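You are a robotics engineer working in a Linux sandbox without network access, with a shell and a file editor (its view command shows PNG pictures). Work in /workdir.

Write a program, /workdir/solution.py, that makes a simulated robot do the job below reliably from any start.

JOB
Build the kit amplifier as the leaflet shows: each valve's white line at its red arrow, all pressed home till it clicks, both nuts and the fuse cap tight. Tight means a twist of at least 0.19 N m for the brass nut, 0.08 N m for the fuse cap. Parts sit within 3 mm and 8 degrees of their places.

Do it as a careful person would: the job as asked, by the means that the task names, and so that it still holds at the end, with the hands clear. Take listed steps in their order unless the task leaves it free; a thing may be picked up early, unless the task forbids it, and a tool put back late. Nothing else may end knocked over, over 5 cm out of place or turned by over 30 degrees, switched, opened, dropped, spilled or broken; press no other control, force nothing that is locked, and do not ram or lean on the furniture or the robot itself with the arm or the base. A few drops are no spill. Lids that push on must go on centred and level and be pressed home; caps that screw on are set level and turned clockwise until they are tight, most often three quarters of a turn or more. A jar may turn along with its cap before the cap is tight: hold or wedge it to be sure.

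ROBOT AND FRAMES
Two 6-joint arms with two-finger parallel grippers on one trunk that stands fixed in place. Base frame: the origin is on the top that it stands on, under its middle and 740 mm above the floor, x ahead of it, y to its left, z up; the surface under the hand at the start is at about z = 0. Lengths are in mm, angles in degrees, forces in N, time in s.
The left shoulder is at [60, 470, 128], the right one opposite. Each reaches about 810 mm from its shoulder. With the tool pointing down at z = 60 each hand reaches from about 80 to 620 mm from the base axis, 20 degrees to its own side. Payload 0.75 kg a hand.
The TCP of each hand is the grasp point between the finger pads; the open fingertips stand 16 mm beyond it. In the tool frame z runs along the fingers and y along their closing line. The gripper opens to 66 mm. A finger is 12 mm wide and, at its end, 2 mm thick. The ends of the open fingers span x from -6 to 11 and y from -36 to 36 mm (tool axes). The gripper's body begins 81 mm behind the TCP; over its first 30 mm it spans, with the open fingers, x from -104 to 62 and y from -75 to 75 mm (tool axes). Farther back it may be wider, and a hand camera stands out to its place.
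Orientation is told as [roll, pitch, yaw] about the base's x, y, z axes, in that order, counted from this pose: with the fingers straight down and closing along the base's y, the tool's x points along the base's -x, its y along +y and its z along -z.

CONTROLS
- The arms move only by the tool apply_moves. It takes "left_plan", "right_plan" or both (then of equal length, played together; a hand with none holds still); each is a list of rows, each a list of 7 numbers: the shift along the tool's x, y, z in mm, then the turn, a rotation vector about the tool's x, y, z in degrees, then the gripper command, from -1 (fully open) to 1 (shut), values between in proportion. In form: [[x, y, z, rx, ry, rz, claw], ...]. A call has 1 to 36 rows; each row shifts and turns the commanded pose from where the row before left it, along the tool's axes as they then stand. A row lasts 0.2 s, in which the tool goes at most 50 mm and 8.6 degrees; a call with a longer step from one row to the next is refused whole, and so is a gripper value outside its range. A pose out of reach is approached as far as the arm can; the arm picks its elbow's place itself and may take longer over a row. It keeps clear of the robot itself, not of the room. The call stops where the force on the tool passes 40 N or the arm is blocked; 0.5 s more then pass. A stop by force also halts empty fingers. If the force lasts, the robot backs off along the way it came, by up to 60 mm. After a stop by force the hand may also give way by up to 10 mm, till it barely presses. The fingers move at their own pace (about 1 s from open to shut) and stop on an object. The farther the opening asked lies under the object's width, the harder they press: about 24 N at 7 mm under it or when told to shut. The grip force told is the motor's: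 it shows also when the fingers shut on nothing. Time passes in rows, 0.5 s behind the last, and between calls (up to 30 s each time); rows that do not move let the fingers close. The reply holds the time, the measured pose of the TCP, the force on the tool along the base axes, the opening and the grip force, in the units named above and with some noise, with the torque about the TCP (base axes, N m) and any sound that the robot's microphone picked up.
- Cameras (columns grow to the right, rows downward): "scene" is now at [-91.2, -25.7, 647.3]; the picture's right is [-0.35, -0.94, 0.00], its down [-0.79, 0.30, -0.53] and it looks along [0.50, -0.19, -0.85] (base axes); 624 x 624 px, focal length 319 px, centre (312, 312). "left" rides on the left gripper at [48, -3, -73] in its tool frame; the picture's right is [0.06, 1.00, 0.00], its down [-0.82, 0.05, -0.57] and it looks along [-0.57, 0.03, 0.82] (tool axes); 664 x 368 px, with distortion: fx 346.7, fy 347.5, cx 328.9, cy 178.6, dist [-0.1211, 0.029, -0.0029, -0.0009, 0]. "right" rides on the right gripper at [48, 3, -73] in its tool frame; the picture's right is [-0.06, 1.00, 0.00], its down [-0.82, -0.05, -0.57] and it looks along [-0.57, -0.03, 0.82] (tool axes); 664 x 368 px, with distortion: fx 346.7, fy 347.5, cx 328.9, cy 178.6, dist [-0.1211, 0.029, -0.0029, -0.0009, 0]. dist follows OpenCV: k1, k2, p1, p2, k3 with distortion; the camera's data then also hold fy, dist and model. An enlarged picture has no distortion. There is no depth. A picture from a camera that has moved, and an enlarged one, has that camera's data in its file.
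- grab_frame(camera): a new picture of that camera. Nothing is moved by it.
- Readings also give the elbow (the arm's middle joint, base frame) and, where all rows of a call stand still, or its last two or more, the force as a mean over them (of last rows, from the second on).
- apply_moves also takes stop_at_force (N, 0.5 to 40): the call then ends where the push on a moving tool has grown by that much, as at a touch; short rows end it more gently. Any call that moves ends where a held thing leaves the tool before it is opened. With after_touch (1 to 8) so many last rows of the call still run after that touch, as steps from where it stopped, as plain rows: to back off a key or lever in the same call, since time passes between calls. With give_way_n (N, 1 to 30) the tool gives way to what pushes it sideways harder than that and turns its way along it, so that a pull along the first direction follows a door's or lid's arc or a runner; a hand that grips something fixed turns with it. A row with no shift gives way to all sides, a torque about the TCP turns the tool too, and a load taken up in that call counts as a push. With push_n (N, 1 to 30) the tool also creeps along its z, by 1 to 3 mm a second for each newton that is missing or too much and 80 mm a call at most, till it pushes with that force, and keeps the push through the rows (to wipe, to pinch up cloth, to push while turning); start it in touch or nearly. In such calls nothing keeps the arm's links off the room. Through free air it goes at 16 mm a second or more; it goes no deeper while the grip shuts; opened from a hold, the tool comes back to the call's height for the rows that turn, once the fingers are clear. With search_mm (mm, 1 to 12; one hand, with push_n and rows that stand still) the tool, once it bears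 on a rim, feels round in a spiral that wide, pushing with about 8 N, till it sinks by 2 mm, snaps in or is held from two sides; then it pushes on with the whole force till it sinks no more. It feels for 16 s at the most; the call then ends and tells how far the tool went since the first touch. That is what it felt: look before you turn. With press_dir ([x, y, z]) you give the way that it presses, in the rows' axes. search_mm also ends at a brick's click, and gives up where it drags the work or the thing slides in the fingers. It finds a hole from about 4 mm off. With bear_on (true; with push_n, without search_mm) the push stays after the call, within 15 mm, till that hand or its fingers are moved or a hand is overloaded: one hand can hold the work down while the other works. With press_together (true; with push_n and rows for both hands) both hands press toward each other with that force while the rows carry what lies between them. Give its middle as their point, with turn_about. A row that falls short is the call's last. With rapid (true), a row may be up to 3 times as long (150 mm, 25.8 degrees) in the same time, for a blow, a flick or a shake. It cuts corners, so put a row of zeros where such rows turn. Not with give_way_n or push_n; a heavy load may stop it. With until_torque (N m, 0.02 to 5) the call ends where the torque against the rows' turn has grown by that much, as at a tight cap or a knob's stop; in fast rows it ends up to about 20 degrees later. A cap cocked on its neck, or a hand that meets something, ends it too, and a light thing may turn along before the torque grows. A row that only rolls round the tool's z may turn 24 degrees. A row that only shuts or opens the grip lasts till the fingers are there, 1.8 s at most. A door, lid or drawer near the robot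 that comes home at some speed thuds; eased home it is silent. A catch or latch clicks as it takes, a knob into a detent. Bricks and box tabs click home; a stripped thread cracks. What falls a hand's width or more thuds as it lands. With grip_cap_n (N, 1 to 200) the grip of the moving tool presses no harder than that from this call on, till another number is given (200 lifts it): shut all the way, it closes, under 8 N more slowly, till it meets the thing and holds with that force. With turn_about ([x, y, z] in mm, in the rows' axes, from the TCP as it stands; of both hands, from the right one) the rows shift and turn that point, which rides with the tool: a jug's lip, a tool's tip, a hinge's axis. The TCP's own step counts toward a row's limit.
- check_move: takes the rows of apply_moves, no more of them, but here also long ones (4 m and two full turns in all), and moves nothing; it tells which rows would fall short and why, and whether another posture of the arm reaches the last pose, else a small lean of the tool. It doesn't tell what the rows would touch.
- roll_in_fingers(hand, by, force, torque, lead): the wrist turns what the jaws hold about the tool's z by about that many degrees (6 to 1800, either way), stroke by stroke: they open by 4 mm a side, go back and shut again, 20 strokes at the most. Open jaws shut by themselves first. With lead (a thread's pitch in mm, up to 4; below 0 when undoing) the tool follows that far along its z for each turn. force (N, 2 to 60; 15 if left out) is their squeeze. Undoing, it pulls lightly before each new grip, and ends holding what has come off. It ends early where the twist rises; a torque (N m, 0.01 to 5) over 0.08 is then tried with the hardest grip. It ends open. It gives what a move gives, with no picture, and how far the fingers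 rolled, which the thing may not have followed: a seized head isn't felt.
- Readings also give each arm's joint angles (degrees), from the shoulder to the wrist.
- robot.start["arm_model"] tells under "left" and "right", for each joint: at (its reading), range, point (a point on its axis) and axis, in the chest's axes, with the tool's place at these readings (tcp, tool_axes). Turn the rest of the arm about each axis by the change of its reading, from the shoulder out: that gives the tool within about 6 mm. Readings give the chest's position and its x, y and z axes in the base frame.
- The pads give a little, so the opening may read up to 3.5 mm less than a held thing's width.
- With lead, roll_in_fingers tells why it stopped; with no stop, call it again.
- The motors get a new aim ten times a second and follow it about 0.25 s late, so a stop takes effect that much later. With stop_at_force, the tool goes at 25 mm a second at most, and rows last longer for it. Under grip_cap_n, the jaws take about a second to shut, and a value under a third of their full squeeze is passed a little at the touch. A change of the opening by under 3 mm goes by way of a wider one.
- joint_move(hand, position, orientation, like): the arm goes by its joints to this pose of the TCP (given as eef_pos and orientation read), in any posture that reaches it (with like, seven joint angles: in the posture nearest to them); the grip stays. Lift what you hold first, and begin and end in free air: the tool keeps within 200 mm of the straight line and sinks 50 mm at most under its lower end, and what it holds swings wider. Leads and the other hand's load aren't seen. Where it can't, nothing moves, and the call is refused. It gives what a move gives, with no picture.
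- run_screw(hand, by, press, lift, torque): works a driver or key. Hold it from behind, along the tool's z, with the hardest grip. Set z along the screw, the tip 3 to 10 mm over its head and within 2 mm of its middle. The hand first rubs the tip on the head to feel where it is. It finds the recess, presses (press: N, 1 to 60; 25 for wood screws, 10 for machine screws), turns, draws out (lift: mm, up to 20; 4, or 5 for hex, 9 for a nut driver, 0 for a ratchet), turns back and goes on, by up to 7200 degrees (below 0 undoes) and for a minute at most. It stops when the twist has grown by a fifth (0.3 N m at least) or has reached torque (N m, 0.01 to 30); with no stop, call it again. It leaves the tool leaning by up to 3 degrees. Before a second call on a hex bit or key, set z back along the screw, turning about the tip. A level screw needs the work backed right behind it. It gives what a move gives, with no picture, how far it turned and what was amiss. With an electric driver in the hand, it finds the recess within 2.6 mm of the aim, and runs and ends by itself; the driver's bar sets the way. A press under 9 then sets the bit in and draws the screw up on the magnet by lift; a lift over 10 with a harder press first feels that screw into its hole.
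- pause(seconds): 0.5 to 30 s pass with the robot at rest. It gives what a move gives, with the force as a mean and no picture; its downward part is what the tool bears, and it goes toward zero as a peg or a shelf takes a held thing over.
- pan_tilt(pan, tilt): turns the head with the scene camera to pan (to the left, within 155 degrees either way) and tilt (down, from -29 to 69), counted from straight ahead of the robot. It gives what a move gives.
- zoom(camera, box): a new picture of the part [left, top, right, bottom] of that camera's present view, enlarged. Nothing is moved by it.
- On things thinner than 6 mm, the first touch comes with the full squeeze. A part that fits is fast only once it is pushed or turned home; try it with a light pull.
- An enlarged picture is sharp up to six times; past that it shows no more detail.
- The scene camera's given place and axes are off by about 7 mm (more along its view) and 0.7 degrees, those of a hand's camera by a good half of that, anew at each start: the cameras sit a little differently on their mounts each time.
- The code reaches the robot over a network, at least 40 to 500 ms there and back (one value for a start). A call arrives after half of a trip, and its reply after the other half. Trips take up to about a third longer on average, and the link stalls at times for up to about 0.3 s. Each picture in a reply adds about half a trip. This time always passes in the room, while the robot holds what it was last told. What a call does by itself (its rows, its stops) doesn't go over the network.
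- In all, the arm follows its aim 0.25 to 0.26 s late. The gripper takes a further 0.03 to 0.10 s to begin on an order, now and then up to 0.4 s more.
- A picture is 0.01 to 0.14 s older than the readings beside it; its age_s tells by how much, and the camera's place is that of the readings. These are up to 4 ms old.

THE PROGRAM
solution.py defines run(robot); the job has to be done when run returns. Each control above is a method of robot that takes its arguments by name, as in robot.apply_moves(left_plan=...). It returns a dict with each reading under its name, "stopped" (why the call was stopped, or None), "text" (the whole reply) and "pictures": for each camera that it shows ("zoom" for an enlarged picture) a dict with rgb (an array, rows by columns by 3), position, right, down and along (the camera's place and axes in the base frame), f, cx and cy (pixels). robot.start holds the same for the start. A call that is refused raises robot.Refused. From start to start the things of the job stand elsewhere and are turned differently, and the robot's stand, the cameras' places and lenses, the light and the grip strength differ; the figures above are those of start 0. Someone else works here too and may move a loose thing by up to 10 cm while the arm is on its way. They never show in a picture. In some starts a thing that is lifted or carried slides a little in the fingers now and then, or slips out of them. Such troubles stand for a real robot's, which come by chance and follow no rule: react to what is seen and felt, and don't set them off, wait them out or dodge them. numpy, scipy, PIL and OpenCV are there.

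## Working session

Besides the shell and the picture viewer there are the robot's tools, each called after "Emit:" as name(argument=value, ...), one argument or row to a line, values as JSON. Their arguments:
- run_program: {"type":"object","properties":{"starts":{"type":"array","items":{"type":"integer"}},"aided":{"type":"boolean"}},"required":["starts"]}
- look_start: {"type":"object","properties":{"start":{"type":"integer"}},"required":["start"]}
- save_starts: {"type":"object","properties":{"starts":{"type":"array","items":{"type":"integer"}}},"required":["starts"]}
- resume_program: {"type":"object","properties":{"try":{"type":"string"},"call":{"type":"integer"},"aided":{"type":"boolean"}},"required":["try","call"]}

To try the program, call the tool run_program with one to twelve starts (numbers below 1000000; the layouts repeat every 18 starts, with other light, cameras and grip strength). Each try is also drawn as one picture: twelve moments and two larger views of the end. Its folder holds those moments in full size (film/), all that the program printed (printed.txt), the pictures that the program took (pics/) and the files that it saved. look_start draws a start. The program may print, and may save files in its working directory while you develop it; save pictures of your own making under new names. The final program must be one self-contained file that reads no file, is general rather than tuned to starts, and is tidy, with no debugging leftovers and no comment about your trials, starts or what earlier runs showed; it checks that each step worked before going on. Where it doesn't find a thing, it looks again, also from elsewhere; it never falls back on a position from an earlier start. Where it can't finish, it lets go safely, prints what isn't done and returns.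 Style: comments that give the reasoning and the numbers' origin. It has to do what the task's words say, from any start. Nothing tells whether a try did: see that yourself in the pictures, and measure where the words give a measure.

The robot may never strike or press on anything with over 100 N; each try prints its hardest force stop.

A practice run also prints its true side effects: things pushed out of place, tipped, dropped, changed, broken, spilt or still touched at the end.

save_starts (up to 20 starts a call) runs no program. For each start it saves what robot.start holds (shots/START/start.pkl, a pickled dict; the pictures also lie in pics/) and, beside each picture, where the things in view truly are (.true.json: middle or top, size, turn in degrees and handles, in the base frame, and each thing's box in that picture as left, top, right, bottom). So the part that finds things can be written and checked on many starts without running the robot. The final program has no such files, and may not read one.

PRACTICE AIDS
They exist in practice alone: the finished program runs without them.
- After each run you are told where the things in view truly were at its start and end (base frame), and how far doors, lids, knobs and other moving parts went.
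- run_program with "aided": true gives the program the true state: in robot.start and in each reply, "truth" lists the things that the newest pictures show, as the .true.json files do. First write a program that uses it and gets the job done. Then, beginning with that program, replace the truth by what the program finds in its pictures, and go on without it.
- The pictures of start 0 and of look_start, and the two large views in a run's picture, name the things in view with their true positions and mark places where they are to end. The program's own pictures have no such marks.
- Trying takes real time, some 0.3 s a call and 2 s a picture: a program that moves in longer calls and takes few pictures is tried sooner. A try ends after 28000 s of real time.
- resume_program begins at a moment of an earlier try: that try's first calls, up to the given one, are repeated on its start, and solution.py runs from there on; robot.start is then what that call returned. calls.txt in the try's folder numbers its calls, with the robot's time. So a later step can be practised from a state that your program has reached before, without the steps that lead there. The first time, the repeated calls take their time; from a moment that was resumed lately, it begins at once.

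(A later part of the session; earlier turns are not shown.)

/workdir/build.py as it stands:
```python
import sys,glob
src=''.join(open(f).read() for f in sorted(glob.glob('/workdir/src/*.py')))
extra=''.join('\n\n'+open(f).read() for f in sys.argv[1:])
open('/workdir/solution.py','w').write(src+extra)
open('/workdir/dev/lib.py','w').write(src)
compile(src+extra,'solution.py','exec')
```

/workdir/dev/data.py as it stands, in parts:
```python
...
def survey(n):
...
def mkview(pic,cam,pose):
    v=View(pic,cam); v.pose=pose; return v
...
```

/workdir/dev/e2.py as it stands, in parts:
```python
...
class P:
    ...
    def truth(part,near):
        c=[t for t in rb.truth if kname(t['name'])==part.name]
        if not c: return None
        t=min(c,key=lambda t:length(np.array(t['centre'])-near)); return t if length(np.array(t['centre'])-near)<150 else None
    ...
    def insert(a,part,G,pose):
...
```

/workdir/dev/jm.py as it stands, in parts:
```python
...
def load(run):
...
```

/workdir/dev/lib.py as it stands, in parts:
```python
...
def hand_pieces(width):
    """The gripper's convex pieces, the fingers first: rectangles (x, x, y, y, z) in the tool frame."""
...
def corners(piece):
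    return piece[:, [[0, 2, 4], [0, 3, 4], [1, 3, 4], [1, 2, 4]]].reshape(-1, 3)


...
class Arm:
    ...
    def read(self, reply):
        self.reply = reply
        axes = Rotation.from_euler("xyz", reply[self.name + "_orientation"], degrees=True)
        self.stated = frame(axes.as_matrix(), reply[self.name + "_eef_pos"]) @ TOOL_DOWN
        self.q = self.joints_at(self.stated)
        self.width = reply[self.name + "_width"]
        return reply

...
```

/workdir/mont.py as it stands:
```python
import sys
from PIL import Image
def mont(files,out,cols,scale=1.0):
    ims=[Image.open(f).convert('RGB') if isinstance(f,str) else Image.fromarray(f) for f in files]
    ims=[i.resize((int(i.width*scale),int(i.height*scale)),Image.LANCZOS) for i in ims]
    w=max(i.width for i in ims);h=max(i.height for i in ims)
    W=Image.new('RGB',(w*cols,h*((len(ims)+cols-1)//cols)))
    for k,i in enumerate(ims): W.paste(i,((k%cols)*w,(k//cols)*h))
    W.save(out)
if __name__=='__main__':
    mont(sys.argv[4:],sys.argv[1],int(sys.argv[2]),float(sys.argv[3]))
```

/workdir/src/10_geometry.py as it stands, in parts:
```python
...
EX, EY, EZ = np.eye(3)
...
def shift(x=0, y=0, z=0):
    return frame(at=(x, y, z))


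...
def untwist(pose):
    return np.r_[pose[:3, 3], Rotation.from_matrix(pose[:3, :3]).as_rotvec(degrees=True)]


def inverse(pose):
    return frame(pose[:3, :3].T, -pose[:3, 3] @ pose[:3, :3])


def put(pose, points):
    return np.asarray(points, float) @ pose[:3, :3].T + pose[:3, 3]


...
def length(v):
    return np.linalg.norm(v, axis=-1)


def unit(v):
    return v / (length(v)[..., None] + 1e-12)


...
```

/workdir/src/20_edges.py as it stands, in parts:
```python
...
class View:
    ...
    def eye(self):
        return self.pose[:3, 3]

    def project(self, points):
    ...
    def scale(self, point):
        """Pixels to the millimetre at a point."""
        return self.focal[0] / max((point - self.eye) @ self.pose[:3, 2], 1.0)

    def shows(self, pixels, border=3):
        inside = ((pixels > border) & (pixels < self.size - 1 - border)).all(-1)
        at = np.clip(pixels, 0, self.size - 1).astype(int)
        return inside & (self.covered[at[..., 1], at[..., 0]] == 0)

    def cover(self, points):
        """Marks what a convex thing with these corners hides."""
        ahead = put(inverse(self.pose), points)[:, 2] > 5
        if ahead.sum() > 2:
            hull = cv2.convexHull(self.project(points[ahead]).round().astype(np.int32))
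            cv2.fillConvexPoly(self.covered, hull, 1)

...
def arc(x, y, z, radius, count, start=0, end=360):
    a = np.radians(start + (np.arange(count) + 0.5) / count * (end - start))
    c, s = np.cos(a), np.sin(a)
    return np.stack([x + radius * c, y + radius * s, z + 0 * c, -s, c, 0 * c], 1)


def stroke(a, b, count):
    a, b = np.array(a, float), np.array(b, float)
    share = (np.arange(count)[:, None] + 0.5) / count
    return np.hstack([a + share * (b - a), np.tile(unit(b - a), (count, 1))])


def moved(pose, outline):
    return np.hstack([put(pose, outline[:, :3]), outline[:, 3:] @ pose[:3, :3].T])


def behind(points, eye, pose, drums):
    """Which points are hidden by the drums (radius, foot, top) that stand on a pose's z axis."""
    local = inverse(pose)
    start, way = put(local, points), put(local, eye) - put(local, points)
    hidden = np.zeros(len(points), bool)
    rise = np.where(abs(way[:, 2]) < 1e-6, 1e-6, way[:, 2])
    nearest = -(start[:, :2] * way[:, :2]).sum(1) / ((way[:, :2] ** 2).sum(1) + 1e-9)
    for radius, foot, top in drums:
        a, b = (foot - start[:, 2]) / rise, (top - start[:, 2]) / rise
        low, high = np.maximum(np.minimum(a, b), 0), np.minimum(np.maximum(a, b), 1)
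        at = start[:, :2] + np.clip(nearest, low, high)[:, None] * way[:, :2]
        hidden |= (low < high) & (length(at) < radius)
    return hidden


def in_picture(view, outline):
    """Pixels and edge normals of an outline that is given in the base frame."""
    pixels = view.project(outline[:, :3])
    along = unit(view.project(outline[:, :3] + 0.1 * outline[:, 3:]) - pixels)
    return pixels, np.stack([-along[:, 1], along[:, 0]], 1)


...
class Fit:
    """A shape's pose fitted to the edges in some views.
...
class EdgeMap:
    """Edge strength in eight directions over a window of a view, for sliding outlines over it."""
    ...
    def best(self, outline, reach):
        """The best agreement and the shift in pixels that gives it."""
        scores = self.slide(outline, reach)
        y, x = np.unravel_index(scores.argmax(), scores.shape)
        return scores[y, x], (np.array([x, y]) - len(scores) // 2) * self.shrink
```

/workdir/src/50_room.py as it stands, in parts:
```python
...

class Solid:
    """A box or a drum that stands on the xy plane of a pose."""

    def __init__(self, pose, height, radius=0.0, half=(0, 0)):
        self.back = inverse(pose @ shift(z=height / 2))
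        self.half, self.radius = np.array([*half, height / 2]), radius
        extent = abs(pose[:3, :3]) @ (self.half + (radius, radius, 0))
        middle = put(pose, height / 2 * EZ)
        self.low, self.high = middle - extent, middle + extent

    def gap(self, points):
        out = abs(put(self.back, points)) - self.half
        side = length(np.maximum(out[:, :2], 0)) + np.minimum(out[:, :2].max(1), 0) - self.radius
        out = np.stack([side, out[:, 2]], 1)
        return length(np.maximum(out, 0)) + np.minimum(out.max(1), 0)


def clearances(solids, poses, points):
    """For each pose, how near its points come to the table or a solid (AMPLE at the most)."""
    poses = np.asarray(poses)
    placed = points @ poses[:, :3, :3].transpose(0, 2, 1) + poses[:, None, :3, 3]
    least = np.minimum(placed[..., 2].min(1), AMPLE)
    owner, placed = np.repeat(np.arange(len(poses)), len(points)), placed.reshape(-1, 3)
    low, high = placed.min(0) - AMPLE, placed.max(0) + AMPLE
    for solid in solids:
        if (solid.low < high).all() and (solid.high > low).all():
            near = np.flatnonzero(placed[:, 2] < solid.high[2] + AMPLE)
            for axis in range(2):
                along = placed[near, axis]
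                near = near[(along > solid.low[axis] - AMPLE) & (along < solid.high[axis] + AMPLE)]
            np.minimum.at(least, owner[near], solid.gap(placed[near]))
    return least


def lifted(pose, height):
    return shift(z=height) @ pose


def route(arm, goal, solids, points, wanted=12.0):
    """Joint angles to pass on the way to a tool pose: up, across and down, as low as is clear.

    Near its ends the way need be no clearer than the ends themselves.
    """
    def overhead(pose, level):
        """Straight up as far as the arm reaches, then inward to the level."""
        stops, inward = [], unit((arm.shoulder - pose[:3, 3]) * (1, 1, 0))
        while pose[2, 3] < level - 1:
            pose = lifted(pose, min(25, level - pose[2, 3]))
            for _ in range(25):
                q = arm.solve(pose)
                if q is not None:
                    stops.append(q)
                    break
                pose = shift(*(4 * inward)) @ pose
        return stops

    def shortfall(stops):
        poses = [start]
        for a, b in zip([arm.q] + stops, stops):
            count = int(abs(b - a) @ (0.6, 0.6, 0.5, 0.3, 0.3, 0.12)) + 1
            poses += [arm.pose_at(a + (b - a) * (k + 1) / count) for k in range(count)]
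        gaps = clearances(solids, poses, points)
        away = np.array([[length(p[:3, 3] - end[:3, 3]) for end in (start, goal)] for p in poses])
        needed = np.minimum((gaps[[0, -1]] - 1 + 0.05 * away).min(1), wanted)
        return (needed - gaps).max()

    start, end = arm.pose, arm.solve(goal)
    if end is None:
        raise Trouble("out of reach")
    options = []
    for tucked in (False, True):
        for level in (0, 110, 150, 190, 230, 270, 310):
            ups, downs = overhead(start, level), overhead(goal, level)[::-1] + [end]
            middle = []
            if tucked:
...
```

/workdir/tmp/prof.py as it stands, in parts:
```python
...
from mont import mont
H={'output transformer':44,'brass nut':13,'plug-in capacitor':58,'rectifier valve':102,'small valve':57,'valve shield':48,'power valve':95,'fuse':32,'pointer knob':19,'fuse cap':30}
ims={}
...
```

View /workdir/tmp/a.png

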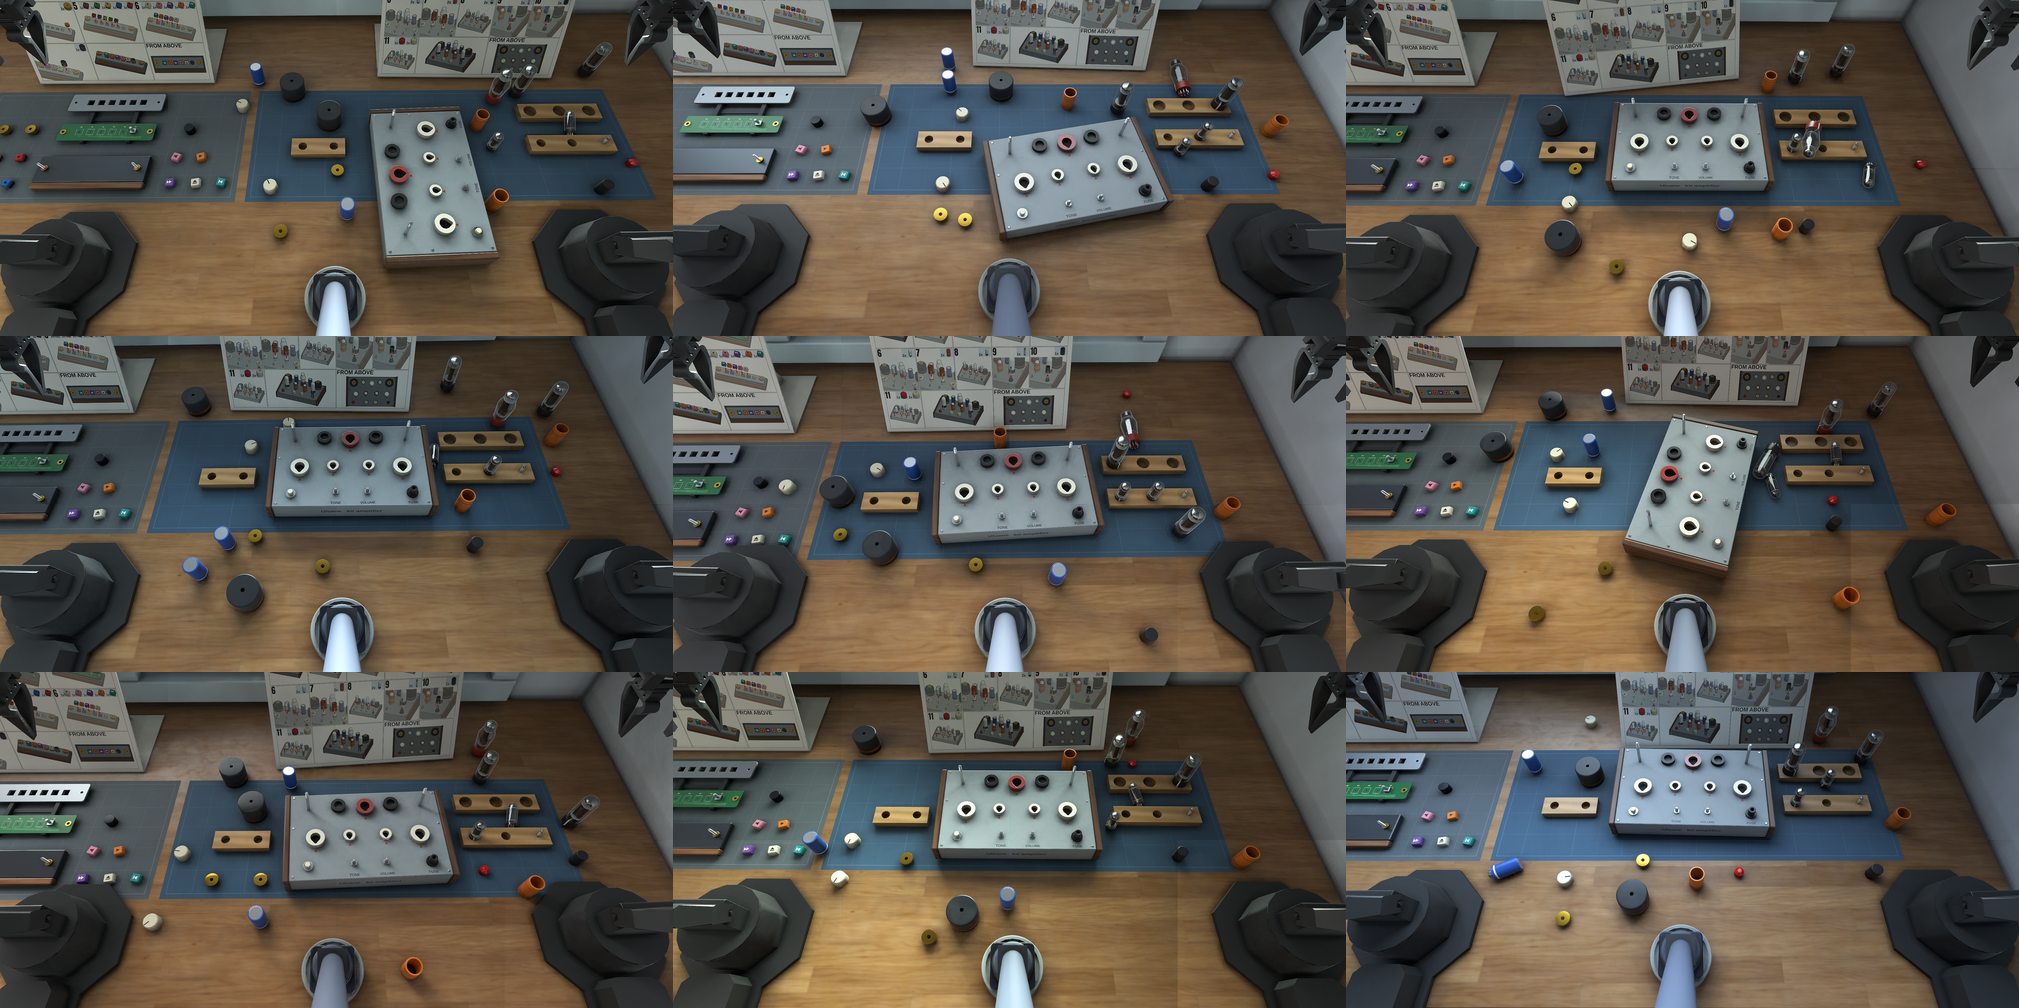

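View /workdir/tmp/b.png

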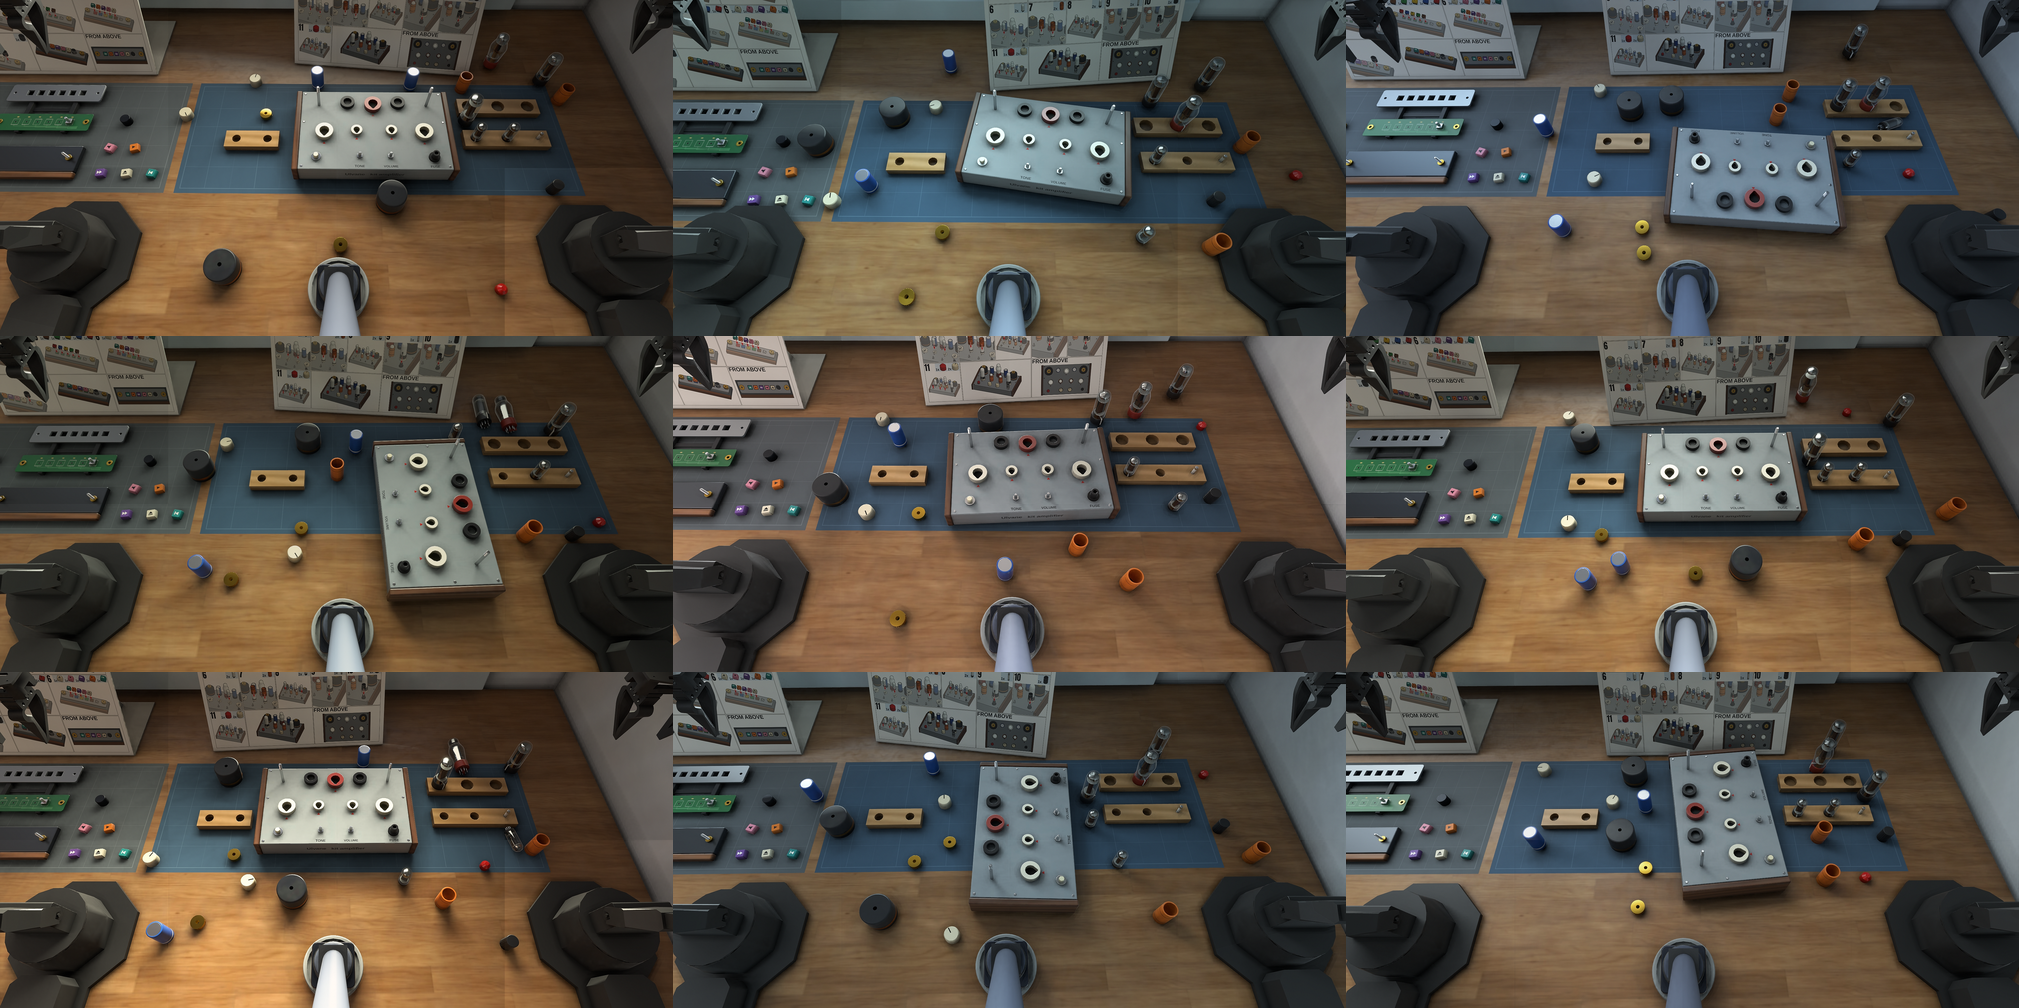

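```bash
cd /workdir
python3 - <<'E'
import sys; sys.path.insert(0,'dev')
from data import *
ims=[]
for n in (18,20,21,23,29,30):
    S=survey(n)
    L=[p for p in S['other'] if p['tag']=='lying']
    ims+=[p['p']['rgb'] for p in L[-2:]] if n!=18 else [p['p']['rgb'] for p in L[:2]]
print([t for t in survey(18)['truth'] if 'lens' in t['name']])
mont(ims,'tmp/a.png',3,1)
E
```

```text
[{'name': 'lamp lens', 'centre': [266.0, -620.0, 9.0], 'size': [18.0, 18.0, 17.0], 'yaw': 168.0, 'tilt': 0, 'foot_top_z': [0.0, 17.0]}]
```

View /workdir/tmp/a.png

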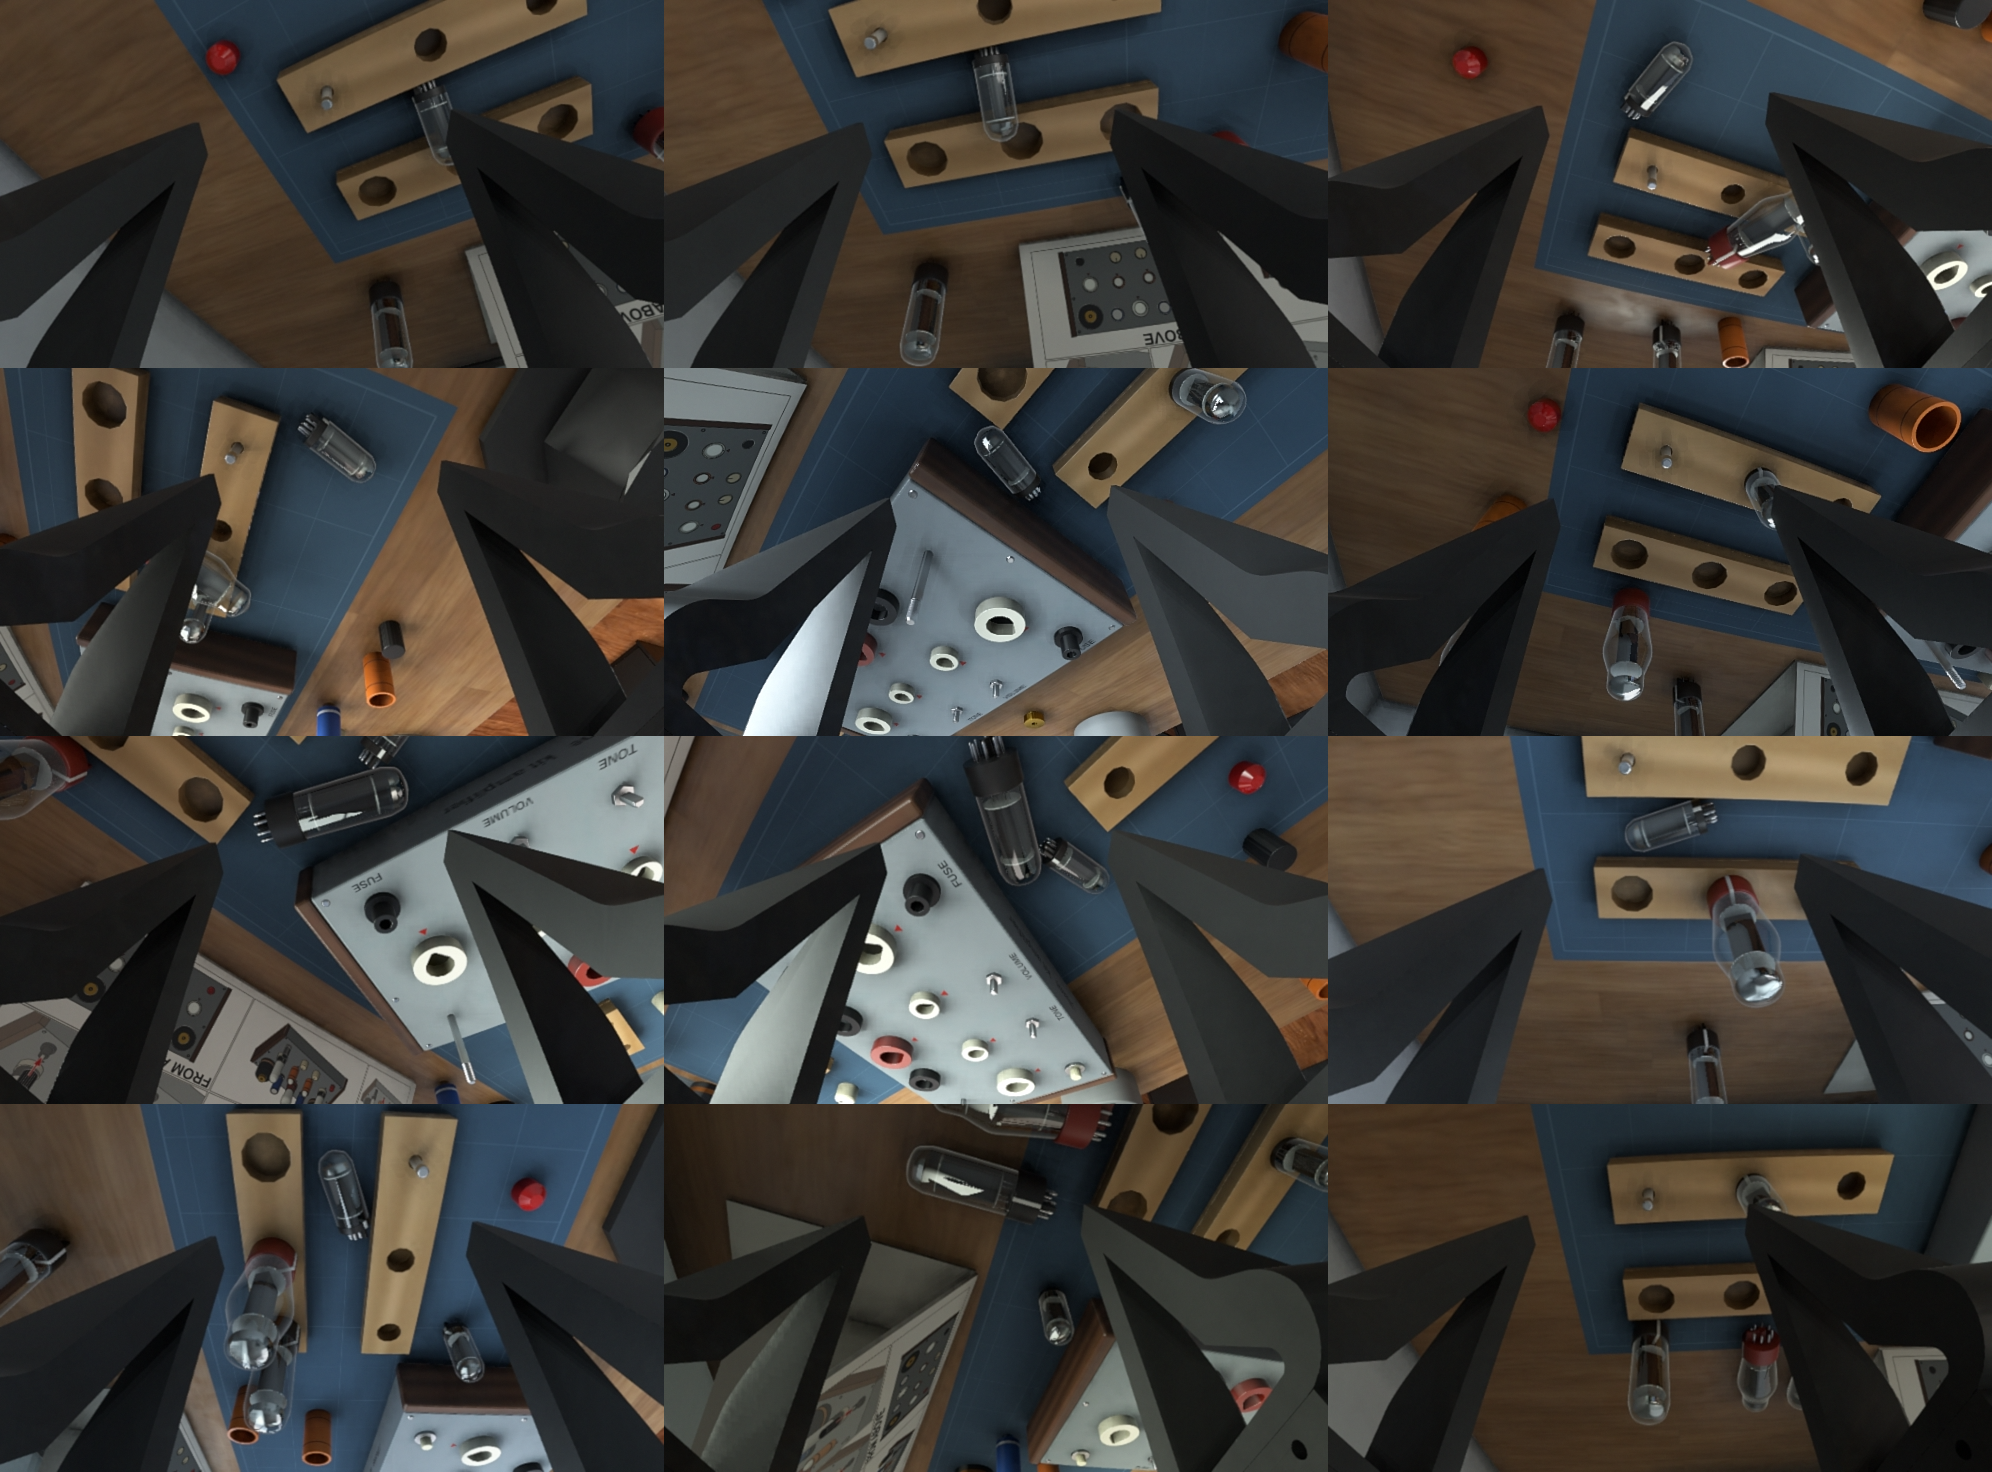

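```bash
cd /workdir && python3 - <<'E'
s=open('src/20_edges.py').read()
a=s.index('def behind('); b=s.index('def in_picture')
s=s[:a]+s[b:]
open('src/20_edges.py','w').write(s)
s=open('src/50_room.py').read()
a=s.index('class Solid:'); b=s.index('def clearances')
s=s[:a]+s[b:]
open('src/50_room.py','w').write(s)
s=open('src/10_geometry.py').read()
s+='''

def lifted(pose, height):
    return shift(z=height) @ pose


class Solid:
    """A box (half its length and width) or a drum (its radius) on the xy plane of a pose."""

    def __init__(self, pose, height, radius=0.0, half=(0, 0)):
        self.back = inverse(pose @ shift(z=height / 2))
        self.half, self.radius = np.array([*half, height / 2]), radius
        extent = abs(pose[:3, :3]) @ self.half + radius * length(pose[:3, :2])
        middle = put(pose, height / 2 * EZ)
        self.low, self.high = middle - extent, middle + extent

    def gap(self, points):
        """How far points lie outside; below zero within."""
        out = abs(put(self.back, points)) - self.half
        side = length(np.maximum(out[:, :2], 0)) + np.minimum(out[:, :2].max(1), 0) - self.radius
        out = np.stack([side, out[:, 2]], 1)
        return length(np.maximum(out, 0)) + np.minimum(out.max(1), 0)

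    def hides(self, points, eye):
        start = put(self.back, points)
        way = put(self.back, eye) - start + 1e-9
        size = self.half + (self.radius, self.radius, 0)
        ends = (-size - start) / way, (size - start) / way
        enters = np.maximum(np.minimum(*ends).max(1), 0)
        leaves = np.minimum(np.maximum(*ends).min(1), 1)
        if not self.radius:
            return enters < leaves
        nearest = -(start * way)[:, :2].sum(1) / (way[:, :2] ** 2).sum(1)
        nearest = start + np.clip(nearest, enters, leaves)[:, None] * way
        return (enters < leaves) & (length(nearest[:, :2]) < self.radius)


def unhidden(rows, eye, solids):
    """The rows whose first three numbers are a point that no solid hides."""
    for solid in solids:
        rows = rows[~solid.hides(rows[:, :3], eye)]
    return rows
'''
open('src/10_geometry.py','w').write(s)
s=open('src/50_room.py').read()
s=s.replace('''def lifted(pose, height):
    return shift(z=height) @ pose


''','')
open('src/50_room.py','w').write(s)
E
cat > src/35_parts.py <<'E'


# ---------------------------------------------------------------------------------------------
# The parts. Each is round about its z axis, which runs from its foot to its top. A valve's white
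# line faces its -y and a knob's pointer its +y, so that when seated they have the chassis's axes.
# ---------------------------------------------------------------------------------------------

class Kind:
    """What a kind of part looks like.

    profile: (radius, height) from the foot up. rings: the circles that show as edges.
    opaque: drums (radius, foot, top) that hide what is behind them.
    paints: bands (radius, height, radius, height) with their colour.
    """

    def __init__(self, name, profile, rings, opaque, paints):
        self.name, self.profile, self.paints = name, np.array(profile, float), paints
        self.radius, self.height = self.profile.max(0)
        self.spacing = np.clip(self.height / 30, 1.5, 2.5)
        self.rings = np.vstack([arc(0, 0, z, r, int(6.3 * r / self.spacing) + 2) for r, z in rings])
        self.opaque = [Solid(shift(z=foot + 0.2), top - foot - 0.4, r - 0.4) for r, foot, top in opaque]
        # Samples along the profile, each with the slope of its side.
        sides = [stroke((*a, 0), (*b, 0), int(length(b - a) / self.spacing + 0.7))
                 for a, b in zip(self.profile, self.profile[1:]) if b[1] > a[1]]
        self.sides = np.vstack(sides)[:, [0, 1, 3, 4]]

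    def outline(self, eye):
        """The edges seen from a point in the part's frame: rings and the sides' silhouette."""
        r, z, outward, upward = self.sides.T
        # A side is seen edge-on where its normal stands square to the line of sight.
        cosine = (r + outward / upward * (eye[2] - z)) / max(length(eye[:2]), 1e-6)
        edges = [self.rings]
        for sign in (-1, 1):
            a = np.arctan2(eye[1], eye[0]) + sign * np.arccos(np.clip(cosine, -1, 1))
            c, s = np.cos(a), np.sin(a)
            edges.append(np.stack([r * c, r * s, z, outward * c, outward * s, upward], 1)
                         [abs(cosine) < 0.97])
        return unhidden(np.vstack(edges), eye, self.opaque)

    def painted(self, eye):
        """For each paint, points of it that face the eye."""
        for (r0, z0, r1, z1), colour in self.paints:
            points = np.vstack([arc(0, 0, z0 + k * (z1 - z0), r0 + k * (r1 - r0), 24)[:, :3]
                                for k in (0.2, 0.5, 0.8)])
            normals = unit(points * (1, 1, 0)) * (z1 - z0) - EZ * (r1 - r0)
            facing = (unit(normals) * unit(eye - points)).sum(1) > 0.2
            yield unhidden(points[facing], eye, self.opaque), colour


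DARK = RED = BLUE = GOLD = COPPER = CREAM = WHITE = None

TRANSFORMER = Kind("transformer", [(27.5, 0), (27.5, 41.5), (25.5, 44)],
                   [(27.5, 0), (27.5, 7.8), (27.5, 14), (26.5, 43), (3.3, 44)], [(27.5, 0, 42)],
                   [((27.5, 16, 27.5, 40), DARK), ((24, 44, 6, 44), DARK)])
NUT = Kind("brass nut", [(7.8, 0), (7.8, 4), (12.5, 4), (12.5, 13)],
           [(12.5, 4), (12.5, 13), (3, 13)], [(12.5, 4, 13)], [((11.5, 13, 4, 13), GOLD)])
CAPACITOR = Kind("capacitor", [(8, 0), (8, 8), (14, 8), (14, 58)],
                 [(14, 8), (14, 13.2), (14, 16.4), (14, 58), (11.5, 58)], [(14, 8, 58)],
                 [((14, 20, 14, 55), BLUE), ((10, 58, 1, 58), WHITE)])
RECTIFIER = Kind("rectifier valve",
                 [(9.3, 0), (9.3, 10), (16, 10), (16, 28.5), (13.5, 28.5), (18.3, 63), (13, 82),
                  (12.7, 94), (10, 98), (3, 102)],
                 [(16, 10), (16, 28.5), (11.6, 38), (11.6, 81.5), (11, 92.5)], [(16, 10, 28.5)],
                 [((16, 12, 16, 27), RED), ((5, 42, 5, 75), DARK)])
POWER_VALVE = Kind("power valve",
                   [(9.3, 0), (9.3, 10), (16, 10), (16, 28.3), (14.6, 28.3), (14.6, 83), (12.5, 90),
                    (4, 95)],
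                   [(16, 10), (16, 28.3), (11.9, 37), (11.9, 76.3), (11.2, 85.5)], [(16, 10, 28.3)],
                   [((16, 12, 16, 27), DARK), ((5, 42, 5, 72), DARK)])
SMALL_VALVE = Kind("small valve",
                   [(5.6, 0), (5.6, 7), (10.3, 7), (10.4, 49), (7.5, 54.5), (2, 57)],
                   [(10.2, 7), (10.2, 12), (8.4, 18), (8.4, 44.7), (8, 47)], [(10.2, 7, 12)],
                   [((10.2, 7.5, 10.2, 11.5), DARK), ((3, 21, 3, 42), DARK)])
SHIELD = Kind("valve shield", [(14.1, 0), (14.1, 48)],
              [(14.1, 0), (14.1, 10.5), (14.1, 37.7), (14.1, 48), (12, 48)], [(14.1, 0, 48)],
              [((14.1, 12, 14.1, 36), COPPER)])
FUSE = Kind("fuse", [(3.1, 0), (3.1, 32)], [(3.1, 26.3), (3.1, 32), (3.1, 5.5), (3.1, 0)], [(3.1, 0, 32)],
            [((3, 15, 3, 26), WHITE)])
FUSE_CAP = Kind("fuse cap", [(11, 0), (11, 30)], [(11, 0), (11, 30)], [(11, 0, 30)],
                [((11, 3, 11, 27), DARK), ((10, 30, 1, 30), DARK)])
JEWEL = Kind("lamp lens", [(9, 0), (9, 11), (4, 17)], [(9, 0), (4, 17)], [(9, 0, 11)],
             [((8.5, 11.5, 4, 17), RED), ((9, 1, 9, 10), RED)])
KNOB = Kind("pointer knob", [(14, 0), (13.3, 16.5), (11.5, 18.7)], [(14, 0), (12.5, 17.7)],
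            [(13.4, 0, 17)], [((11, 18.7, 2, 18.7), CREAM)])
KINDS = [TRANSFORMER, NUT, CAPACITOR, RECTIFIER, SMALL_VALVE, SHIELD, POWER_VALVE, FUSE, FUSE_CAP,
         JEWEL, KNOB]
E
python3 build.py && cat >> dev/data.py <<'E'
KN={'output transformer':TRANSFORMER,'plug-in capacitor':CAPACITOR,**{k.name:k for k in KINDS}}
def draw(v,outline,img=None,col=(0,255,0),k=1,off=(0,0)):
    img=v.rgb.copy() if img is None else img
    px,_=in_picture(v,outline)
    for p in px[v.shows(px,0)]:
        q=((p+.5-off)*k-.5).round().astype(int)
        if 0<=q[0]<img.shape[1] and 0<=q[1]<img.shape[0]: cv2.circle(img,tuple(map(int,q)),1 if k>1 else 0,col,-1)
    return img
def crop(v,outline,size=330,pad=1.25,gain=1.0,dots=True):
    px,_=in_picture(v,outline); c=(px.min(0)+px.max(0))/2; h=(px.max(0)-px.min(0)).max()/2*pad+3; k=size/(2*h); off=c-h
    img=cv2.warpAffine(v.rgb,np.array([[k,0,(.5-off[0])*k-.5],[0,k,(.5-off[1])*k-.5]]),(size,size),flags=cv2.INTER_CUBIC)
    img=(255*(img/255.)**(1/gain)).astype(np.uint8)
    return draw(v,outline,img,k=k,off=off) if dots else img
def cover_fingers(v,p):
    pose,w=p['tool'][v.camera]
    for h in hand_pieces(w)[:2]: v.cover(put(pose,corners(h)))
E
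cat > tmp/o.py <<'E'
import sys; sys.path.insert(0,'dev')
from data import *
P=pickle.load(open('runs/009_start10/pics.pkl','rb')); ims=[]; seen=set()
for tag in('show','pre'):
  for p in P:
    if p['tag']==tag and (tag,p['note'][0]) not in seen:
        seen.add((tag,p['note'][0])); K=KN[p['note'][0]]; v=mkview(p['p'],p['cam'],p['pose'])
        if tag=='pre': cover_fingers(v,p)
        out=lambda v,q:K.outline(put(inverse(q),v.eye)); g=p['note'][1]
        em=EdgeMap(v,v.project(put(g,K.height/2*EZ)),330,2); sc,d=em.best(moved(g,out(v,g)),50); st=shift(*(v.pose[:3,:2]@d/v.scale(g[:3,3])))@g
        f=Fit([v],out,g,(8,8,6,4,4,.01),(8,6,4,3,2,2),st); print(tag,K.name,round(sc,2),round(f.support,2),f.count,untwist(inverse(g)@f.pose))
        ims.append(crop(v,moved(f.pose,out(v,f.pose)),400,1.1,1.6))
mont(ims,'tmp/a.png',5)
E
python3 tmp/o.py
```

```text
show transformer 0.64 0.69 336 [-2.3 -0.7 -0.9 -0.2  0.1  0. ]
show brass nut 0.58 0.71 116 [-0.1 -0.   0.2 -1.1 -0.1 -0. ]
show capacitor 0.55 0.72 180 [ 1.3  0.4  0.2 -0.6 -1.6  0. ]
show rectifier valve 0.48 0.56 245 [-2.8  2.3 -0.3  0.3  0.6 -0. ]
show small valve 0.46 0.54 208 [-3.2  0.2  0.9  0.4 -0.1  0. ]
show valve shield 0.54 0.66 210 [-2.2 -1.6  0.6 -0.8 -0.1  0. ]
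show power valve 0.32 0.31 240 [-3.2 -1.  -0.5 -0.7 -0.3 -0. ]
show fuse 0.52 0.76 91 [ 0.2 -9.9  0.1  1.1 -0.2  0. ]
show pointer knob 0.52 0.62 140 [ 0.7 -3.3 -0.3  0.3  0.4  0. ]
pre transformer 0.56 0.69 241 [ 4.   2.5  1.9 -0.3  0.7  0. ]
pre brass nut 0.76 0.76 107 [ 4.5 -0.6  2.6 -0.2  0.   0. ]
pre capacitor 0.79 0.7 204 [ 2.3 -4.2 -0.7 -1.2  0.7  0. ]
pre rectifier valve 0.47 0.44 223 [-1.9  2.2  1.   0.6 -0.1 -0. ]
pre small valve 0.46 0.65 184 [-2.1  0.1  6.7  0.6 -0.6 -0. ]
pre valve shield 0.82 0.66 250 [-2.2  2.2  1.2 -0.1  0.3 -0. ]
pre power valve 0.56 0.44 220 [ 2.5  5.7  4.4  2.2  0.2 -0. ]
pre fuse 0.4 0.71 86 [-1.1  5.4  0.7  2.6  0.8  0. ]
pre pointer knob 0.84 0.81 107 [-1.3  4.1  1.8  0.1  1.2 -0. ]
```

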